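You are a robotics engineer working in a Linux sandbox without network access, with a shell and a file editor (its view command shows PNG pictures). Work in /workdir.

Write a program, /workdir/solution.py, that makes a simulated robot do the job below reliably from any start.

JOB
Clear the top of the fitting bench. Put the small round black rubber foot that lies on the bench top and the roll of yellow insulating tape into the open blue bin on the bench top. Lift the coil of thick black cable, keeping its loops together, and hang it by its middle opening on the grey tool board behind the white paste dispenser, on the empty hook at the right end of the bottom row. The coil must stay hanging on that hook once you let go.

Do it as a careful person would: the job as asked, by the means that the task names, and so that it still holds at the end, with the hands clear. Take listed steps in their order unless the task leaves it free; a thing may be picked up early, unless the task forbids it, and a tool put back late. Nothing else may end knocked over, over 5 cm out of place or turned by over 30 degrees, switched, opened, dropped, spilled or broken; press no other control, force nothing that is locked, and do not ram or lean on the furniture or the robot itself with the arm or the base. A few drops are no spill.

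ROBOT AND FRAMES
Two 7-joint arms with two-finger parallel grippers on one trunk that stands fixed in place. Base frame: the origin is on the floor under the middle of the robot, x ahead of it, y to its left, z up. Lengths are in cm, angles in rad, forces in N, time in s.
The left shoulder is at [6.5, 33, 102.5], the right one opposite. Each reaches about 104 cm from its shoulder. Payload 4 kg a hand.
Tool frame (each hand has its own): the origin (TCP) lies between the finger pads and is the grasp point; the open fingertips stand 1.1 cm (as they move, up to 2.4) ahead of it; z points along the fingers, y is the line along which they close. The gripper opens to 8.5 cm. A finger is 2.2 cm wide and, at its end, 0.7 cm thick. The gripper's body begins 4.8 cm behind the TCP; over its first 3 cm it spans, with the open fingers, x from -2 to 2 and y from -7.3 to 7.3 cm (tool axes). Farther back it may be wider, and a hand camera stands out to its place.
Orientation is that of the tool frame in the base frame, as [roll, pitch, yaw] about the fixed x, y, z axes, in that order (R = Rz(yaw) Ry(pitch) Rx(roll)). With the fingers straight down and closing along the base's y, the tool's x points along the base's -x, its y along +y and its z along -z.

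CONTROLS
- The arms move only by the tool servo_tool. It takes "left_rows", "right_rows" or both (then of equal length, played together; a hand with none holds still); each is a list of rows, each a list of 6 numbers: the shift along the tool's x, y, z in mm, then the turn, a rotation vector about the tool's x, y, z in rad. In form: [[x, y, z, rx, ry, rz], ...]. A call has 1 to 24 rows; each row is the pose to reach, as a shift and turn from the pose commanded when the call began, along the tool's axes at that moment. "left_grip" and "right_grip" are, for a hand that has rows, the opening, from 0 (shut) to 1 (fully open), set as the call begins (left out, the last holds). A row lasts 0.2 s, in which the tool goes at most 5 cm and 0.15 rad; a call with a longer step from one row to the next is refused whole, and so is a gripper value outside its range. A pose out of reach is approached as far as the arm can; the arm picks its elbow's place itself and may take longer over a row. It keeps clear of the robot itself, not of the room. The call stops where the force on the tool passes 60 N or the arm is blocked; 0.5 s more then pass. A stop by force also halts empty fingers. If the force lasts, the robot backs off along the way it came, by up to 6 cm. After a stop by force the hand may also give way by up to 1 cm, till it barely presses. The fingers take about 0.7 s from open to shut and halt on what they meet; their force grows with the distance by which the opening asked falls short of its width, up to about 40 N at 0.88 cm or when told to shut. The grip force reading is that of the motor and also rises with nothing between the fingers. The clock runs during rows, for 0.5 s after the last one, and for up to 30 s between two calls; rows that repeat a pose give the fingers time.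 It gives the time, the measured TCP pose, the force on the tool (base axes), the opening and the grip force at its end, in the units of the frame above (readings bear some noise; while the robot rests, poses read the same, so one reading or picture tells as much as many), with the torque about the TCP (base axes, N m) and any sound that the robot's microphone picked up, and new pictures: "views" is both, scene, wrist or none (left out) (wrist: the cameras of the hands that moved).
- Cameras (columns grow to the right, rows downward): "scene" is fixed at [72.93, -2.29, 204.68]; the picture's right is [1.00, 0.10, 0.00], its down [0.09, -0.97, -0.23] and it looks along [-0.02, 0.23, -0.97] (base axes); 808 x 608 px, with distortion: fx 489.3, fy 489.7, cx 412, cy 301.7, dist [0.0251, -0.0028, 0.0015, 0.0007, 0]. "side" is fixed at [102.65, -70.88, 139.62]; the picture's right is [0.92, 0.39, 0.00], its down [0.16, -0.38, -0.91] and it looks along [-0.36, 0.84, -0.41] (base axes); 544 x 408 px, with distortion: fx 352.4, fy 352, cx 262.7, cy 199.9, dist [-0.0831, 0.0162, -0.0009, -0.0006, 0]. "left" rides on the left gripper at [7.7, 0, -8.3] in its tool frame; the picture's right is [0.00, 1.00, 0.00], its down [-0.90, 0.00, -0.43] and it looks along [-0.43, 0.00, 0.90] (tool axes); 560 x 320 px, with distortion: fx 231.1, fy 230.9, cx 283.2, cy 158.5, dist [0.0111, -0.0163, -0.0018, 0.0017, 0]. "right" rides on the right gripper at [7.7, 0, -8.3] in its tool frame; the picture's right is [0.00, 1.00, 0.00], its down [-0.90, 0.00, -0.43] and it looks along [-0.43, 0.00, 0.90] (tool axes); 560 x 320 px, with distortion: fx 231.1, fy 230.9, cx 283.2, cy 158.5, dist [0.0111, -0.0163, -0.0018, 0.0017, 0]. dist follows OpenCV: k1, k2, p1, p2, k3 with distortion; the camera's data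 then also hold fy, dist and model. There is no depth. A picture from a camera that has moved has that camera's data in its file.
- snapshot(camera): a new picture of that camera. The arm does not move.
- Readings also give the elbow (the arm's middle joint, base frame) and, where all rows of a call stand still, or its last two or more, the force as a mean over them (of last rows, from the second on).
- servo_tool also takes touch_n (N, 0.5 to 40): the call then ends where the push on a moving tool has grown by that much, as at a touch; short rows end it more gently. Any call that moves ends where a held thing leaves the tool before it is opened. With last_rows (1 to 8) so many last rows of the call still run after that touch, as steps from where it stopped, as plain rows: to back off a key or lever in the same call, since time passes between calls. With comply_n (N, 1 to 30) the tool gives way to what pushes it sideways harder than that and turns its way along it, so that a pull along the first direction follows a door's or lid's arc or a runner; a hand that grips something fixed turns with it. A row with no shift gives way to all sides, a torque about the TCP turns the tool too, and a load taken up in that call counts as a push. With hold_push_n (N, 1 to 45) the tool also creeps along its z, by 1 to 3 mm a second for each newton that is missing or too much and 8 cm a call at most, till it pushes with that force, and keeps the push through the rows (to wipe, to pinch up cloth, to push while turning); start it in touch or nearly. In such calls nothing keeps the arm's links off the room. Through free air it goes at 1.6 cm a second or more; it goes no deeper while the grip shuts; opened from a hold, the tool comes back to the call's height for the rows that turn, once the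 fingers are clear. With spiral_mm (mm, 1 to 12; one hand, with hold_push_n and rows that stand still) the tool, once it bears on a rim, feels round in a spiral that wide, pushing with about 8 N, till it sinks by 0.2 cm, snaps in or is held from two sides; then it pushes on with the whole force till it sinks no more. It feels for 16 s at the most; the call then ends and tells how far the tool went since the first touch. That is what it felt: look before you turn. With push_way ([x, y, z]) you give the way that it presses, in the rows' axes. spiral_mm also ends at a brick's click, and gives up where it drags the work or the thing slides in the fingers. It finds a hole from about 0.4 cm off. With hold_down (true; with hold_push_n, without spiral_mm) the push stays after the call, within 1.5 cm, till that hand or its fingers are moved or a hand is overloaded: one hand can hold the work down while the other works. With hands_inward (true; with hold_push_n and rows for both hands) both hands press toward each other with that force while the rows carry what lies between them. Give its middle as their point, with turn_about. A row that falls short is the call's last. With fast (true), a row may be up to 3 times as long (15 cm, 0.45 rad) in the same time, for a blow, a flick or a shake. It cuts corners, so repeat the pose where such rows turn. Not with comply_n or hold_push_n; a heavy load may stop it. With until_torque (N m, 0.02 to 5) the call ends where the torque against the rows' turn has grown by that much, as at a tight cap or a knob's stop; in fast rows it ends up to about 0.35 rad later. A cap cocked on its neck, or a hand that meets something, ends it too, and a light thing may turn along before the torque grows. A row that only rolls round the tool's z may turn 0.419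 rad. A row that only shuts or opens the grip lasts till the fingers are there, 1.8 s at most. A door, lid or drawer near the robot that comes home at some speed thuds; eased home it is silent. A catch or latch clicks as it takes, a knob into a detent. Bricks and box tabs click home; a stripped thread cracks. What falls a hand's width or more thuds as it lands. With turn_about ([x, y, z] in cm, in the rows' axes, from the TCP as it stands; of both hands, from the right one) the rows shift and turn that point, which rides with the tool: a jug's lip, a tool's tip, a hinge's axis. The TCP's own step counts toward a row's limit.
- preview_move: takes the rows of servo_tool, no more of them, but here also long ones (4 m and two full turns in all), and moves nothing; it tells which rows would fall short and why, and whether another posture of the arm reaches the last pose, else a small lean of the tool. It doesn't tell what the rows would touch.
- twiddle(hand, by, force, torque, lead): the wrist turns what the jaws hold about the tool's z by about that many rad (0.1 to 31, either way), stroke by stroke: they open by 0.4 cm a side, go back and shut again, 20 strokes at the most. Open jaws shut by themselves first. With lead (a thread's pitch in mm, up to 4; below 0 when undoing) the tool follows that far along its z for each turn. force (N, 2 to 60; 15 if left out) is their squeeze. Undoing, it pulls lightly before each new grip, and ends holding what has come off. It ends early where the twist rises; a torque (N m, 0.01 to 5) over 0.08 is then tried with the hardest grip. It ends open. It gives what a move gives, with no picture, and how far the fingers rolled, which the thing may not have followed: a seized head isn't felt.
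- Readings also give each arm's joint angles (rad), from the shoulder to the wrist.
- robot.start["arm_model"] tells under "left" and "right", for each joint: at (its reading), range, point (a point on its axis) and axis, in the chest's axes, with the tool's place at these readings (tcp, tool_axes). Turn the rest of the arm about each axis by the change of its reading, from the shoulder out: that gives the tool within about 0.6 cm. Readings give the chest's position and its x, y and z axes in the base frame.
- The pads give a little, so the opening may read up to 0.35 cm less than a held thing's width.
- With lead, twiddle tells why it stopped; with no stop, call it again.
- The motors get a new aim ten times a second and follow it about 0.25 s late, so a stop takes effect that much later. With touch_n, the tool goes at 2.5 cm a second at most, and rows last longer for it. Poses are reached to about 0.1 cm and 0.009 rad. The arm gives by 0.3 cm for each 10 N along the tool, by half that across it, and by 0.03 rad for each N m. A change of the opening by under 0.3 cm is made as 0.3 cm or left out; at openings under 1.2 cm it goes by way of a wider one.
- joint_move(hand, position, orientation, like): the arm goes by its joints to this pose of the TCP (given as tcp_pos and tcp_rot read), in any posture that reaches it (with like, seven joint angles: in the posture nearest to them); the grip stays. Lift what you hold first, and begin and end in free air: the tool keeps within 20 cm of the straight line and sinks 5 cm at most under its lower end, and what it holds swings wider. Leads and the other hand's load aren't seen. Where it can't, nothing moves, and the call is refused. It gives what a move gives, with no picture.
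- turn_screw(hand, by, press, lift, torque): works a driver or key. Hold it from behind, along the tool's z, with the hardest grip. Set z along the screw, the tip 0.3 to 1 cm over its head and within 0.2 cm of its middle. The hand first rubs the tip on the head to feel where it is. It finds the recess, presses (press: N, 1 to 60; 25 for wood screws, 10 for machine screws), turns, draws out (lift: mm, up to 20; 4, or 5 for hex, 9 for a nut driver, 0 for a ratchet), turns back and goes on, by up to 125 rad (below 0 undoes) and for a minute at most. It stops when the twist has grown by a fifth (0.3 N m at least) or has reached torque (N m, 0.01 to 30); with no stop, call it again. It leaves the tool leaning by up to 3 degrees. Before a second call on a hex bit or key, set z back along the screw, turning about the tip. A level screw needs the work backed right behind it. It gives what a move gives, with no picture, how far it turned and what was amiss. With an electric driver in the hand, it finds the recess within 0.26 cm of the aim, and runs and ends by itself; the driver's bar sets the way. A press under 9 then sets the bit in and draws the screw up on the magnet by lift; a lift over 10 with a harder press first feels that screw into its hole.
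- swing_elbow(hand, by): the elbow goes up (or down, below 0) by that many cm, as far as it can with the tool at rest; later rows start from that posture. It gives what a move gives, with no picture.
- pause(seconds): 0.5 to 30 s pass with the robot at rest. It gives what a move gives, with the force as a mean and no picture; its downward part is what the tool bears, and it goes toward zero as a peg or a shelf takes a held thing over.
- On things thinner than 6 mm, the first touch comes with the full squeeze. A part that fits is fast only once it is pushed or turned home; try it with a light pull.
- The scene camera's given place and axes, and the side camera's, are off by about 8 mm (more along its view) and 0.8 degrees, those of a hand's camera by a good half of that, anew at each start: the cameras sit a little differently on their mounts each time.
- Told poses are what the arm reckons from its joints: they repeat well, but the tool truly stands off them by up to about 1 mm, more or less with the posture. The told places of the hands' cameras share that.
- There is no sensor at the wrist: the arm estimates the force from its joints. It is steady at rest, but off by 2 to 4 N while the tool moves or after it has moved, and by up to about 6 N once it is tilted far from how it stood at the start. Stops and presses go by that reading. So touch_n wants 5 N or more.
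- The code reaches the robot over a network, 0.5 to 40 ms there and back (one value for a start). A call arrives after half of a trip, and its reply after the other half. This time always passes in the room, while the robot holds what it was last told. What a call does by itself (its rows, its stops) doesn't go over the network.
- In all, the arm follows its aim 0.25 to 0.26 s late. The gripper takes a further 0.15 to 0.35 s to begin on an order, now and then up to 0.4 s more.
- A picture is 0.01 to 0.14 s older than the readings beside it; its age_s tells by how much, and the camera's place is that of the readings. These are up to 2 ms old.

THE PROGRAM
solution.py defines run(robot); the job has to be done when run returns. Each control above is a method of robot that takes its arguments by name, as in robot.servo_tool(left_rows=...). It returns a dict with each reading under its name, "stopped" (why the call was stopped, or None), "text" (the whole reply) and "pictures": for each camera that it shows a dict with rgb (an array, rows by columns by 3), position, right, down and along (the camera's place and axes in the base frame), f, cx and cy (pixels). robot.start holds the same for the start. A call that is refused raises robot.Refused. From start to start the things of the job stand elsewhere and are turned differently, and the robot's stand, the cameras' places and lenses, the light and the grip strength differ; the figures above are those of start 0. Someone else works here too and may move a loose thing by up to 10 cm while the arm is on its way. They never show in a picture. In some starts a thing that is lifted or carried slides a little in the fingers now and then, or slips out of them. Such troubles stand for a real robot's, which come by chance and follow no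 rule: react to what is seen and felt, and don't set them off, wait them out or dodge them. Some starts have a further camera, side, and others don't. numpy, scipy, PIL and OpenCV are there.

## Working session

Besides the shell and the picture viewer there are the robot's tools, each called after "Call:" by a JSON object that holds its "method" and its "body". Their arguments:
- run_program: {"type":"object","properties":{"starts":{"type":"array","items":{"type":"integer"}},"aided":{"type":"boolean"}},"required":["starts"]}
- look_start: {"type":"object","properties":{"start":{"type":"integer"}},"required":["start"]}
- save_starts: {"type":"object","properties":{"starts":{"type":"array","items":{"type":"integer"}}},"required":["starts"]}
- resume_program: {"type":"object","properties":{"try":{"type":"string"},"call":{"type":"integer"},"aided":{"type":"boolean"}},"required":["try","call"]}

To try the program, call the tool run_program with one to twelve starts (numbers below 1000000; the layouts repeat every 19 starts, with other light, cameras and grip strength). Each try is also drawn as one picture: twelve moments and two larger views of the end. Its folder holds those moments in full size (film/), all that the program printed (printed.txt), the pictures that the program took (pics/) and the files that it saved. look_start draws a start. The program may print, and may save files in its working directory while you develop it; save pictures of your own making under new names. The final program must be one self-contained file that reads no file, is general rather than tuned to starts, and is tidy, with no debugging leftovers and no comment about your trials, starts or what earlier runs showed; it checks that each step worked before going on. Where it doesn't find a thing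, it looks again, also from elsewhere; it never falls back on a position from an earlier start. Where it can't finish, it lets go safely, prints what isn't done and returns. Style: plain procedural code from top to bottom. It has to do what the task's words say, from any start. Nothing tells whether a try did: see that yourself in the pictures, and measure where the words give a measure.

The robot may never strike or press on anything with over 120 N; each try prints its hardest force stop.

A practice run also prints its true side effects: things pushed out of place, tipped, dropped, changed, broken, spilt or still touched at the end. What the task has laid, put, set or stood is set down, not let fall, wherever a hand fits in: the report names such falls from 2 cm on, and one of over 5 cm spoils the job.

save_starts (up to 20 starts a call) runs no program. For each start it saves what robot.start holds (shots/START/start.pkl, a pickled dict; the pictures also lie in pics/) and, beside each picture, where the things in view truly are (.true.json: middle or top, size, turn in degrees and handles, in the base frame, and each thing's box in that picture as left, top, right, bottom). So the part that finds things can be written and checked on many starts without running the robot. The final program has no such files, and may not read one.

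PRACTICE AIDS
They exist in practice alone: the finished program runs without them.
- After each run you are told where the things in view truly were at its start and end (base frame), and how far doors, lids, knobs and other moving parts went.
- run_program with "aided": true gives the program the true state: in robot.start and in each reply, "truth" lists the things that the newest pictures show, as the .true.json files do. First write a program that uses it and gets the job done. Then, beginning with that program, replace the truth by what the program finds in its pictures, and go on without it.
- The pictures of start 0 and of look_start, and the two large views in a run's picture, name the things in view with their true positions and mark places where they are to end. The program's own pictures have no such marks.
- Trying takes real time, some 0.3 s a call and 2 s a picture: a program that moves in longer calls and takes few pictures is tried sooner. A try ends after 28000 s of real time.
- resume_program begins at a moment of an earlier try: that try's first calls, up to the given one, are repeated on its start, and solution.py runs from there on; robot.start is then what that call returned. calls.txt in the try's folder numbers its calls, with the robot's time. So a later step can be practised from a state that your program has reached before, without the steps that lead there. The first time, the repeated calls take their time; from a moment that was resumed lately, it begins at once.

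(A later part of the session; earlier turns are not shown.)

```bash
cd /workdir && ls && cat mk.sh && wc -l src/*.py && cat src/a_head.py src/c_geo.py
```

```text
camlib.py
dyn.py
ex1.py
ex10.py
ex11.py
ex12.py
ex2.py
ex3.py
ex4.py
ex5.py
ex6.py
ex7.py
ex8.py
ex9.py
ik2.py
ik3.py
ik4.py
ik5.py
kin.py
lib0.py
mk.sh
mont.py
opt1.py
opt2.py
opt3.py
pics
plan1.py
runs
sheet.py
sheet2.py
shots
solution.py
src
start0
t_hand.py
t_log.py
t_mask.py
t_scene.py
tab.py
tq.py
v
z1.py
z2.py
z3.py
z4.py
#!/bin/bash
# usage: mk.sh runfile [dev]
cd /workdir; cat src/a_head.py src/c_geo.py src/b_see.py src/d_move.py src/e_small.py $(ls src/f_coil.py 2>/dev/null) src/$1.py ${2:+src/dev.py} > solution.py; python -m pyflakes solution.py 2>/dev/null | head; python -c "import solution"
   48 src/a_head.py
  210 src/b_see.py
   63 src/c_geo.py
  130 src/d_move.py
   55 src/dev.py
  164 src/e_small.py
  156 src/f_coil.py
   22 src/z_main.py
   12 src/z_run1.py
    8 src/z_t1.py
   15 src/z_t2.py
  883 total
"""Clear the fitting bench: foot and tape into the bin, the cable coil onto its hook.

Lengths are in cm and angles in degrees. Places are given in the bench's frame:
from the robot's origin, x runs to the right along the front edge, y into the
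bench and z up. The right hand takes the foot and the tape, the left the coil.
"""
import itertools

import cv2
import numpy as np
from scipy.optimize import minimize
from scipy.spatial.transform import Rotation

X, Y, Z = np.eye(3)
BENCH_TOP = 78.0
BIN_HALF = np.array([11.5, 8.2])        # half length and width of the rim
BIN_FLOOR, BIN_DEPTH = 79.6, 7.1
COIL_AXES = np.array([10.4, 8.7])       # half axes of the bundle's centre line
COIL_LEAN = 20                          # of the fingers, inward, when they take the coil's rim
COIL_OPENING = 6.6
COIL_HOLD = 1.05 * Z                    # the bundle's centre between the fingers, in the tool's frame
LONGEST_REACH = 72.6                    # from the shoulder to the wrist
ATTEMPTS = 10

# colour, height of the outline over the bench, half size of its masks, least score of a find
THINGS = {
    "foot": dict(colour="black", height=0.8, span=3, sure=0.33, radius=1.6),
    "tape": dict(colour="yellow", height=0.95, span=5, sure=0.5, radius=3.1),
    "coil": dict(colour="black", height=2.0, span=18, sure=0.42),
    "bin": dict(colour="blue", height=8.4, span=16, sure=0.5),
}

# joint angles near which the long moves end
OVER_BENCH = {"left": [0.7, 0.7, 0.6, 1.3, 0.0, 1.3, 0.0], "right": [0.6, 0.5, 0.0, 1.2, 0.0, 1.0, 0.0]}
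AT_BOARD = [0.55, 0.75, 1.1, 1.6, 0.2, -0.1, 0.7]

# the bench's frame, the newest readings and pictures, where things were last seen, the way a load has come
state = {}


class Setback(Exception):
    """An attempt has gone wrong, and may be made again."""


class Trouble(Exception):
    """A part of the job cannot be done."""


# ---------------------------------------------------------------- geometry

def turn(axis, angle):
    return Rotation.from_rotvec(np.radians(angle) * axis).as_matrix()


def frame(z, x):
    """Tool axes with the fingers along z and the camera toward x."""
    return np.column_stack([x, np.cross(z, x), z])


def leaning(azimuth, lean):
    """Fingers down, leaning by lean toward an azimuth that counts from y toward x."""
    return turn(Z, -azimuth) @ turn(X, lean) @ frame(-Z, Y)


def fingertip(width):
    """How far the fingertips stand ahead of the TCP at this opening."""
    return np.interp(width, [0, 3, 6.2, 8.5], [2.4, 2.3, 1.8, 1.1])


def hand_sections(width):
    """Cuts through the hand from the tips back: tool z, and half sizes in x and y."""
    tip, inside = fingertip(width), width / 2
    return np.array([[tip, 1.1, inside + 0.8], [tip - 3.5, 1.1, inside + 1.3], [tip - 5, 1.9, inside + 3.1],
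                     [-8.7, 2.4, max(inside + 2.5, 6.3)], [-11, 3.75, 4.5], [-16, 4.6, 4.6]])


def hand_points(width):
    """Points on the hand's outer skin, in its tool frame."""
    cuts = hand_sections(width)[::-1]
    z = np.arange(fingertip(width), -16, -0.6)
    x, y = np.interp(z, cuts[:, 0], cuts[:, 1]), np.interp(z, cuts[:, 0], cuts[:, 2])
    return np.vstack([np.column_stack([side * a * x, side * b * y, z]) for side in (1, -1)
                      for a, b in ((1, 0), (1, 0.5), (0.6, 1), (-0.6, 1), (-1, 0.5))])


def wrist_distance(hand, pos, rot):
    """Distance from the shoulder to the wrist with the TCP at this pose."""
    shoulder = state["axes"].T @ [6.0, 33.0 if hand == "left" else -33.0, 102.5]
    return np.linalg.norm(pos - 31 * rot[:, 2] - shoulder)


def pinch_offset(name, rot):
    """From the middle of a small thing's underside to the TCP that holds it."""
    tip = fingertip(2 * THINGS[name]["radius"])
    lowest = (rot @ [-1.1, 0, tip])[2]
    return -(rot @ [-0.7, 0, tip]) * [1, 1, 0] + (0.3 - lowest) * Z


def holding_coil(slope, yaw=0):
    """The hand's axes when it holds the coil by its near rim, sloping back from upright."""
    return turn(Z, -yaw) @ turn(X, 90 + COIL_LEAN - slope) @ frame(-Z, X)


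def coil_rim(angle):
    """Point of the bundle's centre line at this angle from the long axis, and the way outward."""
    way = turn(Z, angle) @ X
    point = way / np.linalg.norm(way[:2] / COIL_AXES)
    outward = np.append(point[:2] / COIL_AXES ** 2, 0)
    return point, outward / np.linalg.norm(outward)
```

```bash
cd /workdir && cat src/b_see.py src/d_move.py
```

```text
# ---------------------------------------------------------------- pictures

def project(picture, points):
    """Columns and rows at which the points appear; far outside where they cannot."""
    offset = points - picture["position"]
    depth = np.maximum(offset @ picture["along"], 1e-3)
    u, v = offset @ picture["right"] / depth, offset @ picture["down"] / depth
    k1, k2, p1, p2, k3 = picture.get("dist", np.zeros(5))
    r2 = u * u + v * v
    gain = 1 + r2 * (k1 + r2 * (k2 + r2 * k3))
    column = picture["cx"] + picture["f"] * (u * gain + 2 * p1 * u * v + p2 * (r2 + 2 * u * u))
    row = picture["cy"] + picture.get("fy", picture["f"]) * (v * gain + p1 * (r2 + 2 * v * v) + 2 * p2 * u * v)
    return np.where((r2 < 2.5)[..., None], np.stack([column, row], -1), -1e3).astype(np.float32)


def colour_map(picture, colour):
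    """How much each pixel has of the colour, from 0 to 1."""
    rgb = cv2.GaussianBlur(picture["rgb"].astype(np.float32), (0, 0), 0.6) + 4
    red, green, blue = np.moveaxis(rgb, -1, 0)
    if colour == "black":
        value = rgb.max(axis=2)
        amount = np.minimum(np.log(0.8 * np.percentile(value, 70) / value) / 0.6, (1.85 - value / rgb.min(axis=2)) / 0.4)
    elif colour == "green":
        amount = (green / np.maximum(red, blue) - 1.1) / 0.15
    elif colour == "yellow":
        amount = (np.minimum(red, 1.15 * green) / blue - 1.3) / 0.5
    elif colour == "blue":
        amount = (blue / np.maximum(red, 0.7 * green) - 1.45) / 0.5
    else:
        amount = (red / np.maximum(green, blue) - 1.4) / 0.5
    return np.clip(amount, 0, 1).astype(np.float32)


def plane_grid(centre, half, scale, axes=(X, Y)):
    """Points of a plane round centre, scale of them to the cm."""
    u, v = np.meshgrid(*(np.arange(-round(h * scale), round(h * scale) + 1) / scale
                         for h in np.broadcast_to(half, 2)))
    return centre + u[..., None] * axes[0] + v[..., None] * axes[1]


def flatten(picture, layer, grid):
    """The layer's values at the grid's points, and which points are in plain view."""
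    pixels = project(picture, grid)
    clear = picture.get("clear", np.ones(layer.shape, np.float32))
    return (cv2.remap(layer, pixels, None, cv2.INTER_LINEAR),
            cv2.remap(clear, pixels, None, cv2.INTER_NEAREST))


def mean_under(values, seen, mask):
    """Mean of the seen values under the mask at each place, and the share that is seen."""
    kernel = (mask / mask.sum()).astype(np.float32)
    share = cv2.filter2D(seen, -1, kernel, borderType=cv2.BORDER_CONSTANT)
    total = cv2.filter2D(values * seen, -1, kernel, borderType=cv2.BORDER_CONSTANT)
    return total / np.maximum(share, 0.05), share


def outline(name, yaw, scale, eye):
    """Masks of a thing's body and of the band round it, as seen from eye (which counts from the thing)."""
    grid = plane_grid(np.zeros(3), THINGS[name]["span"], scale) @ turn(Z, yaw)
    u, v, _ = np.moveaxis(grid, -1, 0)
    r = np.hypot(u, v)
    if name == "foot":
        return r < 1.5, (r > 1.6) & (r < 2.6)
    if name == "tape":
        return (r > 1.9) & (r < 3.1), (r < 1.0) | (r > 3.1) & (r < 4.1)
    if name == "coil":
        outward = grid[..., :2] / COIL_AXES ** 2 + 1e-9
        steep = np.linalg.norm(outward, axis=2)
        size = np.hypot(u / COIL_AXES[0], v / COIL_AXES[1]) + 1e-9
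        sight = grid - eye @ turn(Z, yaw)
        slant = np.hypot(1, (sight[..., :2] * outward).sum(axis=2) / steep / eye[2])
        off = np.abs(size - 1) * size / steep / slant
        return (off < 1.9) & (r > 3), (off > 2.0) & (off < 3.4)
    off = np.maximum(np.abs(u) - BIN_HALF[0], np.abs(v) - BIN_HALF[1])
    return (off < 0) & (off > -2.5), (off > 0) & (off < 2)


def best_match(picture, layer, name, centre, half, scale, yaws, axes):
    """Score, place and yaw of the best fit of a thing's outline in a plane."""
    span = THINGS[name]["span"]
    grid = plane_grid(centre, np.add(half, span), scale, axes)
    values, seen = flatten(picture, layer, grid)
    inner = np.s_[round(span * scale):-round(span * scale)]
    eye = np.array([*axes, np.cross(*axes)]) @ (picture["position"] - centre)
    best = (-1.0, centre, 0.0)
    for yaw in yaws:
        body_mask, band_mask = outline(name, yaw, scale, eye)
        body, body_seen = mean_under(values, seen, body_mask)
        band, band_seen = mean_under(values, seen, band_mask)
        score = body - (2 if name == "foot" else 1) * band
        score = np.where(np.minimum(body_seen, band_seen) > 0.45, score, -1)[inner, inner]
        peak = np.unravel_index(np.argmax(score), score.shape)
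        if score[peak] > best[0]:
            best = (float(score[peak]), grid[inner, inner][peak], yaw)
    return best


def find(picture, name, centre, half, axes=(X, Y)):
    """Place and yaw of a thing within half of centre, in the plane of the axes; or None."""
    thing = THINGS[name]
    layer = colour_map(picture, thing["colour"])
    small = thing["span"] < 8
    yaws = [0] if small else range(-90, 90, 10)
    _, place, yaw = best_match(picture, layer, name, centre, half, 4 if small else 1.5, yaws, axes)
    yaws = [0] if small else yaw + np.arange(-8, 9, 2)
    score, place, yaw = best_match(picture, layer, name, place, 1, 12 if small else 4, yaws, axes)
    return dict(place=place, yaw=yaw, score=score) if score > thing["sure"] else None


def find_bench(picture):
    """Heading of the bench's front edge, and its distance and the back edge's from the robot."""
    grid = plane_grid(np.array([70.0, 0.0, BENCH_TOP]), 110, 2)
    green, _ = flatten(picture, colour_map(picture, "green"), grid)
    mask = cv2.morphologyEx((green > 0.5).astype(np.uint8), cv2.MORPH_OPEN, np.ones((5, 5), np.uint8))
    top = grid[mask > 0]
    if len(top) < 4000:
        raise Trouble("the bench is not in view")
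    best = (0,)
    for heading in np.arange(-90, 90, 0.25):
        depth = top[::3] @ turn(Z, heading) @ Y
        front, back = np.percentile(depth, [0.3, 99.7])
        best = max(best, (1 / (back - front), heading, front, back))
    _, heading, front, back = best
    return (heading, front, back) if front + back > 0 else (heading + 180, -back, -front)


def mask_fingers(picture, hand):
    """Mark what the fingers hide in their camera's picture."""
    tip, inside = fingertip(hand["width"]), hand["width"] / 2
    finger = ((tip + 0.15, 1.25, -0.15, 0.95), (tip - 4.2, 1.25, -0.15, 1.5))
    linkage = ((tip - 3.8, 1.8, 0.0, 1.9), (tip - 5.8, 1.8, -1.2, 4.0))
    for side, part in itertools.product((1, -1), (finger, linkage)):
        corners = np.array([[sign * x, side * (inside + y), z] for z, x, *ys in part for y in ys for sign in (1, -1)])
        pixels = project(picture, hand["pos"] + corners @ hand["rot"].T)
        cv2.fillConvexPoly(picture["clear"], cv2.convexHull(pixels[pixels[:, 0] > -1e3].astype(np.int32)), 0)


def room_gauge(picture, name, found):
    """A function that tells how far points stay from what stands round a thing.

    A patch that is not bench counts as about as high as it is wide.
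    """
    scale, half = 4, 30
    grid = plane_grid(found["place"], half, scale)
    layer = np.max([colour_map(picture, colour) for colour in ("black", "blue", "yellow", "red")], axis=0)
    values, seen = flatten(picture, layer, grid)
    own = outline(name, found["yaw"], scale, picture["position"] - found["place"])[0].astype(np.uint8)
    own = cv2.dilate(np.pad(own, (len(grid) - len(own)) // 2), disc(1.6 * scale))
    plug = flatten(picture, colour_map(picture, "red"), grid)[0] > 0.6
    taken = ((values * seen > 0.6) & (own == 0) | plug) & (grid[..., 1] > state["front"] + 1.5)
    gaps = [(cv2.distanceTransform(1 - cv2.morphologyEx(taken.astype(np.uint8), cv2.MORPH_OPEN, disc(width * scale)),
                                   cv2.DIST_L2, 5) / scale, BENCH_TOP + height)
            for width, height in ((0.3, 1.0), (1.4, 4.5), (6.0, 9.6))]

    def room(points):
        column, row = np.clip((points - grid[0, 0])[:, :2] * scale + 0.5, 0, len(grid) - 1).astype(int).T
        return min(np.maximum(gap[row, column], points[:, 2] - top).min() for gap, top in gaps)
    return room


def disc(size):
    return cv2.getStructuringElement(cv2.MORPH_ELLIPSE, (int(size) | 1,) * 2)


def find_hook(picture, centre, half):
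    """The lowest hook at the board's right end: where its bright plate shows in the upright plane through centre."""
    scale = 5
    grid = plane_grid(centre, np.add(half, 6), scale, (X, Z))
    grey, seen = flatten(picture, cv2.cvtColor(picture["rgb"], cv2.COLOR_RGB2GRAY), grid)
    shine = grey / np.maximum(cv2.medianBlur(grey, 8 * scale + 1), 20).astype(np.float32)
    u, _, v = np.abs(np.moveaxis(plane_grid(np.zeros(3), 6, scale, (X, Z)), -1, 0))
    off = np.maximum(u - 1.8, v - 1.4)
    bright = np.clip((shine - 1.1) / 0.25, 0, 1)
    plate, plate_seen = mean_under(bright, seen, off < 0)
    band, band_seen = mean_under(bright, seen, (off > 0.2) & (off < 2.5))
    score = np.where((plate_seen > 0.9) & (band_seen > 0.9), plate - 2 * band, 0)

    # the board is told from the wall by its holes, which lie on every side of a hook
    holes = np.clip(cv2.morphologyEx(grey, cv2.MORPH_BLACKHAT, disc(2 * scale)) / np.maximum(grey, 20) / 0.15 - 0.5, 0, 1)
    sides = [mean_under(holes.astype(np.float32), seen, np.roll(off < 0, int(4.2 * scale) * sign, axis))[0]
             for axis in (0, 1) for sign in (1, -1)]
    score[np.sort(sides, axis=0)[1] < 0.02] = 0
    inner = np.s_[6 * scale:-6 * scale]
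    peaks = ((score > 0.4) & (score == cv2.dilate(score, disc(6 * scale))))[inner, inner]
    places = grid[inner, inner][peaks]
    if not len(places):
        return None
    places = places[places[:, 0] > places[:, 0].max() - 8]
    return places[np.argmin(places[:, 2])]


def ring_gauge(picture):
    """A function that scores how well the coil, with its middle and axes given, fits the picture's black."""
    rows, columns = np.mgrid[2:picture["rgb"].shape[0]:6, 2:picture["rgb"].shape[1]:6]
    rows, columns = (index[picture["clear"][rows, columns] > 0] for index in (rows, columns))
    black = np.maximum(colour_map(picture, "black"), colour_map(picture, "red"))[rows, columns]
    rays = (picture["along"] + np.outer(columns - picture["cx"], picture["right"]) / picture["f"]
            + np.outer(rows - picture["cy"], picture["down"]) / picture["f"])
    rays /= np.linalg.norm(rays, axis=1, keepdims=True)
    rim = np.array([coil_rim(angle)[0] for angle in range(0, 360, 6)])

    def score(middle, axes):
        points = middle + rim @ axes.T - picture["position"]
        off = np.sqrt(np.maximum((points ** 2).sum(axis=1) - np.maximum(rays @ points.T, 0) ** 2, 0)).min(axis=1)
        body = np.clip((2.3 - off) / 0.6, 0, 1)
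        band = (1 - body) * np.clip((4.2 - off) / 0.6, 0, 1)
        return black @ body / (body.sum() + 1) - black @ band / (band.sum() + 1)
    return score


# ---------------------------------------------------------------- moves

def take_in(reply):
    """Keep a reply's readings and pictures in the bench's frame; return why it stopped."""
    to_bench = state["axes"].T
    for hand in ("left", "right"):
        if hand + "_tcp_pos" in reply:
            rot = Rotation.from_euler("xyz", reply[hand + "_tcp_rot"]).as_matrix()
            state[hand] = dict(pos=to_bench @ reply[hand + "_tcp_pos"], rot=to_bench @ rot,
                               force=to_bench @ reply[hand + "_ft_force"], width=reply[hand + "_width"],
                               elbow=to_bench @ reply[hand + "_elbow"])
    for camera, picture in reply.get("pictures", {}).items():
        picture = {**picture, **{key: to_bench @ picture[key] for key in ("position", "right", "down", "along")}}
        picture["clear"] = np.ones(picture["rgb"].shape[:2], np.float32)
        if camera in ("left", "right"):
            mask_fingers(picture, state[camera])
        state["pictures"][camera] = picture
    return reply.get("stopped")


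def look(robot, camera):
    take_in(robot.snapshot(camera=camera))
    return state["pictures"][camera]


def drive(robot, hand, pos, rot, step=3.0, spin=5.0, opening=None, pivot=np.zeros(3), **options):
    """Go to a pose by step cm and spin degrees a row; return why the arm stopped early, if it did.

    The pivot, a point in the tool's frame, goes straight.
    """
    if opening is not None:
        options[hand + "_grip"] = min(opening / 8.5, 1.0)
    for _ in range(8):
        now = state[hand]
        travel = now["rot"].T @ (pos + rot @ pivot - now["pos"]) - pivot
        twist = Rotation.from_matrix(now["rot"].T @ rot).as_rotvec()
        count = int(max(np.linalg.norm(travel) / step, np.degrees(np.linalg.norm(twist)) / spin)) + 1
        rows = []
        for part in np.minimum(np.arange(1, min(count + 1, 24) + 1) / count, 1):
            swerve = Rotation.from_rotvec(part * twist).apply(pivot) - pivot
            rows.append([*(10 * (part * travel - swerve)), *(part * twist)])
        stopped = take_in(robot.servo_tool(**{hand + "_rows": rows}, **options))
        if stopped or count <= 24:
            return stopped
    return "it makes no headway"


def check_pose(hand, pos, rot, stopped):
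    turned = Rotation.from_matrix(state[hand]["rot"].T @ rot).magnitude()
    if stopped or np.linalg.norm(state[hand]["pos"] - pos) > 3 or turned > 0.15:
        raise Setback(f"the {hand} hand did not get where it should: {stopped or 'out of reach'}")


def move(robot, hand, pos, rot=None, **options):
    """Go straight to a pose through free air."""
    rot = state[hand]["rot"] if rot is None else rot
    check_pose(hand, pos, rot, drive(robot, hand, pos, rot, **options))


def shift(robot, hand, by, **options):
    move(robot, hand, state[hand]["pos"] + by, **options)


def feel(robot, hand, by, force, step=0.25):
    """Creep on till the push has grown by force; tell whether it has."""
    return bool(drive(robot, hand, state[hand]["pos"] + by, state[hand]["rot"], step=step, touch_n=force))


def swing(robot, hand, pos, rot, posture):
    """Go to a pose by the joints, ending near a posture; or straight, where the joints find no way."""
    try:
        stopped = take_in(robot.joint_move(hand=hand, position=list(state["axes"] @ pos), like=posture,
                                           orientation=list(Rotation.from_matrix(state["axes"] @ rot).as_euler("xyz"))))
    except robot.Refused:
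        stopped = drive(robot, hand, pos, rot)
    check_pose(hand, pos, rot, stopped)


def set_opening(robot, hand, opening):
    """Open or shut the fingers, and wait for them."""
    take_in(robot.servo_tool(**{hand + "_rows": [[0] * 6] * 5, hand + "_grip": min(opening / 8.5, 1.0)}))


def holds(hand):
    """Whether the fingers are shut on what they have taken."""
    return bool(state["trail"]) and state[hand]["width"] > 0.6 * state["trail"][0]["width"]


def carry(robot, hand, pos, rot=None, posture=None, **options):
    """Move with a load, note the way for going back, and check that the load is still there."""
    if posture:
        swing(robot, hand, pos, rot, posture)
    else:
        move(robot, hand, pos, rot, **options)
    state["trail"].append(state[hand])
    if not holds(hand):
        raise Setback("the load has slipped out")


def let_go(robot, hand):
    """Take any load back the way it came, set it down and open the hand."""
    if holds(hand):
        taken = state["trail"][0]
        for pose in state["trail"][:0:-1]:
            drive(robot, hand, pose["pos"], pose["rot"], step=2)
        drive(robot, hand, taken["pos"], taken["rot"], step=0.5, touch_n=8)
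        set_opening(robot, hand, state[hand]["width"] + 1.6)
    elif state["trail"] and state[hand]["pos"][2] < 90:
        set_opening(robot, hand, state["trail"][0]["width"] + 1.6)
    state["trail"] = []


def withdraw(robot, hand):
    """Bring an empty hand up from the bench, and back from the board."""
    pos, rot = state[hand]["pos"], state[hand]["rot"]
    if rot[2, 2] > -0.55 and pos[1] > state["front"] + 22:
        drive(robot, hand, np.array([pos[0] + 3, state["front"] + 18, max(pos[2], 104)]), rot, step=2)
    elif pos[2] < 96:
        drive(robot, hand, np.array([pos[0], pos[1], 98]), rot, step=2)


def park(robot, hand):
    """Take a hand out of the way of the other and of the scene camera."""
    withdraw(robot, hand)
    if hand == "left":
        swing(robot, hand, np.array([-10, state["front"] - 2, 122]), leaning(0, 10), OVER_BENCH[hand])
    else:
        swing(robot, hand, np.array([55, state["front"] - 25, 118]), leaning(0, 30), OVER_BENCH[hand])
```

```bash
cd /workdir && cat src/e_small.py src/z_main.py src/dev.py
```

```text
# ---------------------------------------------------------------- searching

def view_from_above(robot, hand, place):
    """A picture of the hand's camera from high above a place, or from as near as the arm gets."""
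    withdraw(robot, hand)
    rot = leaning(0, 12) if hand == "left" else leaning(10, 28)
    pos = np.array([place[0] + 1, max(place[1], state["front"] + 3) - 7, 106.0 if hand == "left" else 101.0])
    while wrist_distance(hand, pos, rot) > 71 and pos[1] > 30:
        pos -= [0.5, 1, 0]
    if state[hand]["width"] < 8:
        set_opening(robot, hand, 8.5)
    if np.linalg.norm(pos - state[hand]["pos"]) > 2 or np.trace(state[hand]["rot"].T @ rot) < 2.99:
        swing(robot, hand, pos, rot, OVER_BENCH[hand])
    return look(robot, hand)


def find_on_bench(picture, name, place=None, half=None):
    """Find a thing that lies on the bench: near a place, or else anywhere before the robot."""
    if place is None:
        depth = 44 if name != "coil" else state["back"] - state["front"]
        place, half = (35, state["front"] - 1 + depth / 2), (60, depth / 2)
    return find(picture, name, np.array([place[0], place[1], BENCH_TOP + THINGS[name]["height"]]), half)


def places_to_look(robot, hand, name):
    """Where a thing was last seen, where the scene camera sees it, and then all along the bench."""
    if name in state["places"]:
        yield state["places"][name]
        park(robot, hand)
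    seen = find_on_bench(look(robot, "scene"), name)
    if seen:
        yield seen["place"]
    for x in (5, 20) if hand == "left" else (15, 35, 55):
        yield np.array([x, state["front"] + 10])


def search(robot, hand, name):
    """Find a thing, and end with the hand's camera above it."""
    for place in places_to_look(robot, hand, name):
        found = find_on_bench(view_from_above(robot, hand, place), name, place, 16)
        if found and np.linalg.norm(found["place"][:2] - place[:2]) > 5:
            found = find_on_bench(view_from_above(robot, hand, found["place"]), name, found["place"], 6)
        if found:
            state["places"][name] = found["place"]
            return found
    raise Trouble(f"the {name} is nowhere to be seen")


# ---------------------------------------------------------------- foot and tape

def in_bin(picture, name, box):
    """Where a thing lies in the bin, or None."""
    found = find(picture, name, box["place"] * [1, 1, 0] + (BIN_FLOOR + THINGS[name]["height"]) * Z, 12)
    if found and np.all(np.abs((found["place"] - box["place"]) @ turn(Z, box["yaw"]))[:2] < BIN_HALF - 1):
        return found["place"]
    return None


def plan_drop(name, box, others, leans):
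    """Where in the bin to set a thing down, and how to hold the hand, so that it clears the walls and the others."""
    radius = THINGS[name]["radius"]
    skin = hand_points(2 * radius + 0.8)
    along = turn(Z, box["yaw"])
    floor = box["place"] * [1, 1, 0] + BIN_FLOOR * Z
    best = None
    for azimuth, lean in itertools.product(range(-10, 51, 10), leans):
        rot = leaning(azimuth - box["yaw"], lean)
        offset = pinch_offset(name, rot)
        for a, b in itertools.product(range(-5, 7), np.arange(0, 6.6 - radius)):
            spot = floor + along @ [a, b, 0]
            if wrist_distance("right", spot + offset, rot) > LONGEST_REACH:
                continue
            points = spot + offset + skin @ rot.T
            inside = (points - floor) @ along
            to_walls = np.min(BIN_HALF - 0.7 - np.abs(inside[:, :2]), axis=1)
            room = np.maximum(to_walls, inside[:, 2] - BIN_DEPTH).min()
            for other, size in others:
                gaps = np.linalg.norm((np.vstack([points[inside[:, 2] < 2.5], spot]) - other)[:, :2], axis=1) - size
                room = min(room, gaps.min() + 0.3, gaps[-1] - radius + 0.3)
            merit = min(room, 1.3) - 0.005 * lean - (0.03 * abs(a) if others else 0.12 * a)
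            if best is None or merit > best["merit"]:
                best = dict(merit=merit, pos=spot + offset, rot=rot, lean=lean, room=room)
    if best is None:
        raise Setback("the bin is out of reach")
    return best


def plan_pinch(name, found, lean):
    """The hand's axes and opening that take a small thing with the most room round the fingers."""
    room = room_gauge(state["pictures"]["right"], name, found)
    base = found["place"] * [1, 1, 0] + BENCH_TOP * Z
    best = None
    for azimuth, play in itertools.product(range(-50, 81, 10), (2.3, 1.5)):
        rot, opening = leaning(azimuth, lean), 2 * THINGS[name]["radius"] + play
        pos = base + pinch_offset(name, rot)
        if 27 < wrist_distance("right", pos, rot) < LONGEST_REACH:
            merit = min(room(pos + hand_points(opening) @ rot.T), 1.5) + 0.5 * play - 0.006 * abs(azimuth - 10)
            if best is None or merit > best[0]:
                best = (merit, rot, opening)
    if best is None:
        raise Trouble(f"the {name} is out of reach")
    return best[1:]


def pick_small(robot, name, found, lean):
    """Take the foot or the tape off the bench, keeping an eye on it on the way down."""
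    rot, opening = plan_pinch(name, found, lean)
    place = found["place"]
    grasp = place * [1, 1, 0] + BENCH_TOP * Z + pinch_offset(name, rot)
    swing(robot, "right", grasp + 16 * Z, rot, OVER_BENCH["right"])
    for height, tolerance in ((8, 2.0), (3, 1.2), (0, 0.7)):
        move(robot, "right", grasp + height * Z, rot, step=2 if height else 0.5, opening=opening, touch_n=8)
        seen = find_on_bench(look(robot, "right"), name, place, 3)
        if not seen or np.linalg.norm(seen["place"] - place) > tolerance:
            raise Setback(f"the {name} is no longer where it was")
        grasp, place = grasp + seen["place"] - place, seen["place"]
    set_opening(robot, "right", 0)
    state["trail"] = [state["right"]]
    if abs(state["right"]["width"] - 2 * THINGS[name]["radius"] + 0.2) > 0.7:
        raise Setback(f"the fingers have missed the {name}")
    carry(robot, "right", state["right"]["pos"] + 1.5 * Z, step=1)


def drop_in_bin(robot, name, box, others, lean):
    """Carry what the right hand holds into the bin, and set it down on the floor."""
    x, y, _ = state["right"]["pos"]
    carry(robot, "right", np.array([x, max(y, min(y + 4, state["front"] + 7)), 92]), step=2)
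    for _ in range(3):
        plan = plan_drop(name, box, others, [lean])
        carry(robot, "right", plan["pos"] + [0, -2.5, 11], plan["rot"], step=2.5)
        picture = look(robot, "right")
        picture["clear"] *= colour_map(picture, THINGS[name]["colour"]) < 0.3
        seen = find_on_bench(picture, "bin", box["place"], 3)
        if not seen or np.linalg.norm(seen["place"] - box["place"]) > 2 or abs(seen["yaw"] - box["yaw"]) > 10:
            raise Setback("the bin is no longer where it was")
        break
    carry(robot, "right", plan["pos"] + [0, -0.5, 4], step=1.5, touch_n=8)
    carry(robot, "right", plan["pos"] + 1.6 * Z, step=0.5, touch_n=8)
    feel(robot, "right", -(2.9 if plan["room"] > 0.6 else 1.0 + min(plan["room"], 0)) * Z, 5, step=0.15)
    state["trail"] = []
    set_opening(robot, "right", state["right"]["width"] + 1.0)
    move(robot, "right", plan["pos"] + [0, -0.3, 4], step=1)
    move(robot, "right", plan["pos"] + [0, -3, 12], step=2)


def put_in_bin(robot, name):
    """Put the foot or the tape into the bin, until it is seen to lie there."""
    for attempt in range(ATTEMPTS + 1):
        try:
            box = search(robot, "right", "bin")
            content = {thing: in_bin(state["pictures"]["right"], thing, box) for thing in ("foot", "tape")}
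            if content[name] is not None:
                return
            if attempt < ATTEMPTS:
                others = [(place, THINGS[thing]["radius"]) for thing, place in content.items() if place is not None]
                lean = plan_drop(name, box, others, range(26, 51, 3))["lean"]
                pick_small(robot, name, search(robot, "right", name), lean)
                drop_in_bin(robot, name, box, others, lean)
        except Setback as setback:
            print(f"{name}: {setback}")
            let_go(robot, "right")
    raise Trouble(f"the {name} would not go into the bin")


# ---------------------------------------------------------------- the job

def run(robot):
    heading, front, back = find_bench(robot.start["pictures"]["scene"])
    state.update(axes=turn(Z, heading), front=front, back=back, pictures={}, places={}, trail=[])
    take_in(robot.start)
    for name in THINGS:
        seen = find_on_bench(state["pictures"]["scene"], name)
        if seen:
            state["places"][name] = seen["place"]

    undone = []
    steps = [("left", park, "left"), ("right", put_in_bin, "foot"), ("right", put_in_bin, "tape"),
             ("right", park, "right"), ("left", hang_coil), ("left", withdraw, "left")]
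    for hand, step, *arguments in steps:
        try:
            step(robot, *arguments)
        except (Setback, Trouble, robot.Refused) as trouble:
            undone.append(str(trouble))
            let_go(robot, hand)
            withdraw(robot, hand)
    print("Not done: " + "; ".join(undone) if undone else "The foot and the tape lie in the bin, and the coil hangs.")


# ======== practice harness ========
import pickle as _pk, sys as _sys
np.set_printoptions(precision=1, suppress=True, linewidth=200)
_T = {}; _L = []; _N = dict(foot='rubber foot', tape='insulating tape', coil='tied cable coil', bin='parts bin')
_take_in = take_in; _find = find; _run = run; _calls = [0]
def _tr(name):
    t = _T.get(_N[name]); return None if t is None else state['axes'].T @ t['centre']
def take_in(reply):
    old = {h: state.get(h) for h in ('left', 'right')}
    r = _take_in(reply); _calls[0] += 1
    before = {n: _tr(n) for n in _N}
    for t in reply.get('truth', []): _T[t['name']] = t
    f = _sys._getframe(1); names = []
    while f and len(names) < 6: names.append(f.f_code.co_name); f = f.f_back
    k = min([i for i, n in enumerate(names) if n not in ('drive', 'move', 'shift', 'feel', 'swing', 'carry', 'look', 'set_opening')]); who = names[k] + '/' + names[max(k - 1, 0)]
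    for cam in reply.get('pictures', {}):
        p = state['pictures'][cam]; p['id'] = len(_L); _L.append(dict(cam=cam, who=who, pic=p, truth=dict(_T), hand=state.get(cam), axes=state['axes'], front=state['front']))
    for h in ('left', 'right'):
        if h + '_tcp_pos' in reply and old[h] and (np.abs(old[h]['pos'] - state[h]['pos']).max() >.15 or abs(old[h]['width'] - state[h]['width']) > .1 or np.abs(old[h]['rot'] - state[h]['rot']).max() > .01):
            s = state[h]
            print('%d %.0f %s %s' % (_calls[0] - 1, reply['time_s'], who, h[0]), s['pos'], 'z', np.array2string(s['rot'][:, 2], precision=2), 'F', s['force'], 'w', s['width'], 'q', np.array(reply[h + '_joint angles']), 'Ez %.0f' % s['elbow'][2], (r or '')[:75])
    for n in _N:
        if before[n] is not None and np.linalg.norm(_tr(n) - before[n]) > .25: print('      true', n, _tr(n), 'tilt', _T[_N[n]]['tilt'], 'yaw', _T[_N[n]]['yaw'])
    return r
def find(picture, name, centre, half, axes=(X, Y)):
    r = _find(picture, name, centre, half, axes); t = _tr(name)
    print('   find', name, 'pic', picture.get('id'), None if r is None else '%s s%.2f yaw %d' % (r['place'], r['score'], r['yaw']), '' if r is None or t is None else 'err %s' % (r['place'] - t))
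    return r
def _wrap(fn):
    def g(*a, **k):
        r = fn(*a, **k); print('   ', fn.__name__, 'pos %s lean %d room %.1f' % (r['pos'], r['lean'], r['room']) if isinstance(r, dict) else '', 'z', np.array2string((r['rot'] if isinstance(r, dict) else r[0] if r[0].ndim == 2 else r[1])[:, 2], precision=2)); return r
    return g
plan_coil_grasp = _wrap(plan_coil_grasp); plan_drop = _wrap(plan_drop); plan_pinch = _wrap(plan_pinch)
def run(robot):
    try: _run(robot)
    finally:
        _pk.dump(_L, open('log.pkl', 'wb'))
_rg = ring_gauge
def ring_gauge(picture):
    f = _rg(picture); n = [0]
    def g(m, a):
        r = f(m, a); n[0] += 1
        if n[0] == 1: print('   ring pic', picture.get('id'), '%.2f' % r)
        return r
    return g
_sh = survey_hook
def survey_hook(robot):
    h = _sh(robot); ht = min((4.4, 9.4, 14.4, 19.4), key=lambda t: abs(t - (turn(Z, 45) @ state['axes'] @ h)[0]))
    print('   hook', h, 'err', h - state['axes'].T @ turn(Z, -45) @ [ht, 122.0, 118.3]); return h
_run2 = run
def run(robot):
    _run2(robot); take_in(robot.pause(seconds=1))
    if 'tied cable coil' in _T: print('END coil', turn(Z, 45) @ _T['tied cable coil']['centre'], _T['tied cable coil']['tilt'])
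```

```bash
cd /workdir && cat src/f_coil.py; cat t_log.py
```

```text
# ---------------------------------------------------------------- the hook

def nearest_point(rays):
    """The point nearest to all rays."""
    across = [np.eye(3) - np.outer(way, way) / (way @ way) for _, way in rays]
    return np.linalg.solve(sum(across), sum(a @ start for a, (start, _) in zip(across, rays)))


def survey_hook(robot):
    """The middle of the hook's plate, from a view from afar and two from nearer.

    The plate shines when it is seen from below.
    """
    rot = holding_coil(25, 5)
    withdraw(robot, "left")
    set_opening(robot, "left", 8.5)
    for x, z in ((20, 106), (27, 100), (17, 112)):
        afar = np.array([x, state["front"] + 15, z])
        swing(robot, "left", afar, rot, AT_BOARD)
        guess = find_hook(look(robot, "left"), np.array([15, state["back"] + 3, 118]), (35, 25))
        if guess is None:
            continue
        rays = []
        for offset in ([1, -34, -5], [1, -34, -20]):
            move(robot, "left", guess + offset, rot)
            picture = look(robot, "left")
            seen = find_hook(picture, guess - 8 * Z, (6, 18))
            if seen is not None:
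                rays.append((picture["position"], seen - picture["position"]))
        move(robot, "left", afar, rot)
        if len(rays) == 2 and np.linalg.norm(nearest_point(rays) - guess) < 8:
            return nearest_point(rays)
    raise Trouble("the hook is not to be seen")


# ---------------------------------------------------------------- the coil

def coil_grasp(found, angle):
    """The hand's pose that takes the coil's rim at an angle from its long axis, and which way that rim faces."""
    point, outward = (turn(Z, found["yaw"]) @ vector for vector in coil_rim(angle))
    heading = np.degrees(np.arctan2(outward[1], outward[0]))
    rot = turn(Z, heading) @ turn(Y, COIL_LEAN) @ frame(-Z, Y)
    return found["place"] + point - rot @ COIL_HOLD, rot, heading


def plan_coil_grasp(found):
    """The pose that takes the coil near an end of its long axis, clear of the ties, with the most room."""
    room = room_gauge(state["pictures"]["left"], "coil", found)
    best = None
    for end, off in itertools.product((0, 180), range(-28, 29, 7)):
        pos, rot, heading = coil_grasp(found, end + off)
        if -115 < heading < 70 and 29 < wrist_distance("left", pos, rot) < LONGEST_REACH:
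            merit = min(room(pos + hand_points(COIL_OPENING) @ rot.T), 1.5) - 0.02 * abs(off) - 0.003 * abs(heading + 30)
            if best is None or merit > best[0]:
                best = (merit, pos, rot)
    if best is None:
        raise Trouble("the coil is out of reach")
    return best[1:]


def pick_coil(robot, found):
    """Take the whole bundle at the rim and lift the coil level; return its middle and axes in the tool's frame."""
    pos, rot = plan_coil_grasp(found)
    axes = turn(Z, found["yaw"])
    swing(robot, "left", pos - 16 * rot[:, 2], rot, OVER_BENCH["left"])
    for back in (9, 4.5, 0):
        move(robot, "left", pos - back * rot[:, 2], rot, step=2 if back else 0.5, opening=COIL_OPENING, touch_n=10)
        if ring_gauge(look(robot, "left"))(found["place"], axes) < 0.42:
            raise Setback("it is no longer where it was")
    set_opening(robot, "left", 0)
    state["trail"] = [state["left"]]
    if not 3.3 < state["left"]["width"] < 5.7:
        raise Setback("the fingers have missed the bundle")
    carry(robot, "left", state["left"]["pos"] + 10 * Z, step=0.5, touch_n=30)
    return rot.T @ (found["place"] - pos), rot.T @ axes


def coil_in_hand(robot, middle, axes):
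    """See how the coil has settled in the fingers: its far rim in the tool's frame, and how far it has rolled."""
    gauge, hand = ring_gauge(look(robot, "left")), state["left"]

    def pose(change):
        twist = turn(X, 6 * change[0]) @ turn(axes[:, 2], 6 * change[1])
        return COIL_HOLD + twist @ (middle - COIL_HOLD) + [change[2], 0, change[3]], twist @ axes

    def cost(change):
        place, lie = pose(change)
        return 0.005 * change[1:] @ change[1:] - gauge(hand["pos"] + hand["rot"] @ place, hand["rot"] @ lie)

    start = min(([roll, 0, 0, 0] for roll in range(-4, 5)), key=lambda change: cost(np.array(change)))
    fit = minimize(cost, start, method="Nelder-Mead",
                   options=dict(initial_simplex=start + np.eye(5, 4), xatol=0.05, fatol=0.002, maxfev=200))
    if -fit.fun < 0.45 or abs(6 * fit.x[0]) > 26:
        raise Setback("it sits badly in the fingers")
    place, lie = pose(fit.x)
    up = np.cross(lie[:, 2], X)
    up *= np.sign(up @ place)
    return place + up / np.linalg.norm((up @ lie)[:2] / COIL_AXES), 6 * fit.x[0]


def hook_coil(robot, hook, middle, axes):
    """Carry the coil to the board, put its opening over the hook, turn it upright and let go."""
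    for y, z, slope, yaw in ((state["front"] + 12, 102, 80, -15), (hook[1] - 40, 110, 60, 0)):
        rot = holding_coil(slope, yaw)
        carry(robot, "left", np.array([hook[0] + 2, y, z]) - rot @ middle, rot, step=2, spin=4, pivot=middle)
    rot = holding_coil(48, 8)
    carry(robot, "left", hook + [0, -25, -1.5] - rot @ middle, rot, posture=AT_BOARD)
    for distance in (12, 7):
        far, roll = coil_in_hand(robot, middle, axes)
        rot = holding_coil(45 + roll, 8)
        carry(robot, "left", hook + [0, -distance, 6] - rot @ far, rot, step=1, pivot=far, touch_n=12)

    # the far rim goes over the prongs to the board, and down till they bear it
    if not feel(robot, "left", 7.5 * Y, 7):
        raise Setback("it has not met the board")
    carry(robot, "left", state["left"]["pos"] - 0.2 * Y)
    if not feel(robot, "left", -6 * Z, 6) or not holds("left"):
        raise Setback("it has not met the hook")
    rim = state["left"]["pos"] + state["left"]["rot"] @ far
    print("   rim", rim - hook, far, roll)
    rot = holding_coil(15 + roll, 3)
    carry(robot, "left", rim + [0, 0.5, -0.2] - rot @ far, rot, spin=2, pivot=far)
    feel(robot, "left", 1.5 * Y, 8, step=0.2)
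    print("   rim", state["left"]["pos"] + state["left"]["rot"] @ far - hook)
    state["trail"] = []
    set_opening(robot, "left", state["left"]["width"] + 1.4)
    set_opening(robot, "left", 7.6)
    shift(robot, "left", -10 * Y, step=1)


def hanging_coil(robot, hook):
    """The middle of the coil if it is seen to hang round the hook, else None."""
    move(robot, "left", hook + [2, -32, -6], holding_coil(25, 8), opening=8.5)
    found = find(look(robot, "left"), "coil", hook + [0, -4.5, -8], 5, axes=(X, Z))
    if found and np.linalg.norm((found["place"] - hook + 8 * Z)[::2]) < 4:
        return found["place"]
    return None


def hang_coil(robot):
    """Hang the coil on the hook, until it is seen to hang there."""
    hook = None
    for _ in range(ATTEMPTS):
        try:
            if hook is None:
                hook = survey_hook(robot)
            hook_coil(robot, hook, *pick_coil(robot, search(robot, "left", "coil")))
            if hanging_coil(robot, hook) is not None:
                return
            print("coil: it has not stayed on the hook")
        except Setback as setback:
            print(f"coil: {setback}")
            let_go(robot, "left")
    raise Trouble("the coil would not hang on the hook")


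import pickle,sys
exec(open('src/a_head.py').read()+open('src/c_geo.py').read()+open('src/b_see.py').read())
np.set_printoptions(precision=2,suppress=True,linewidth=200)
def log(run): return pickle.load(open(f'runs/{run}/log.pkl','rb'))
def grid_of(ims,cols,out,sc=1):
    ims=[cv2.resize((np.dstack([i*255]*3) if i.ndim==2 else i[...,::-1]).astype(np.uint8),None,fx=sc,fy=sc) for i in ims]
    h=max(i.shape[0] for i in ims); w=max(i.shape[1] for i in ims)
    ims=[cv2.copyMakeBorder(i,0,h-i.shape[0],0,w-i.shape[1],0) for i in ims]
    while len(ims)%cols: ims.append(ims[0]*0)
    cv2.imwrite(out,np.vstack([np.hstack(ims[i:i+cols]) for i in range(0,len(ims),cols)]))
```

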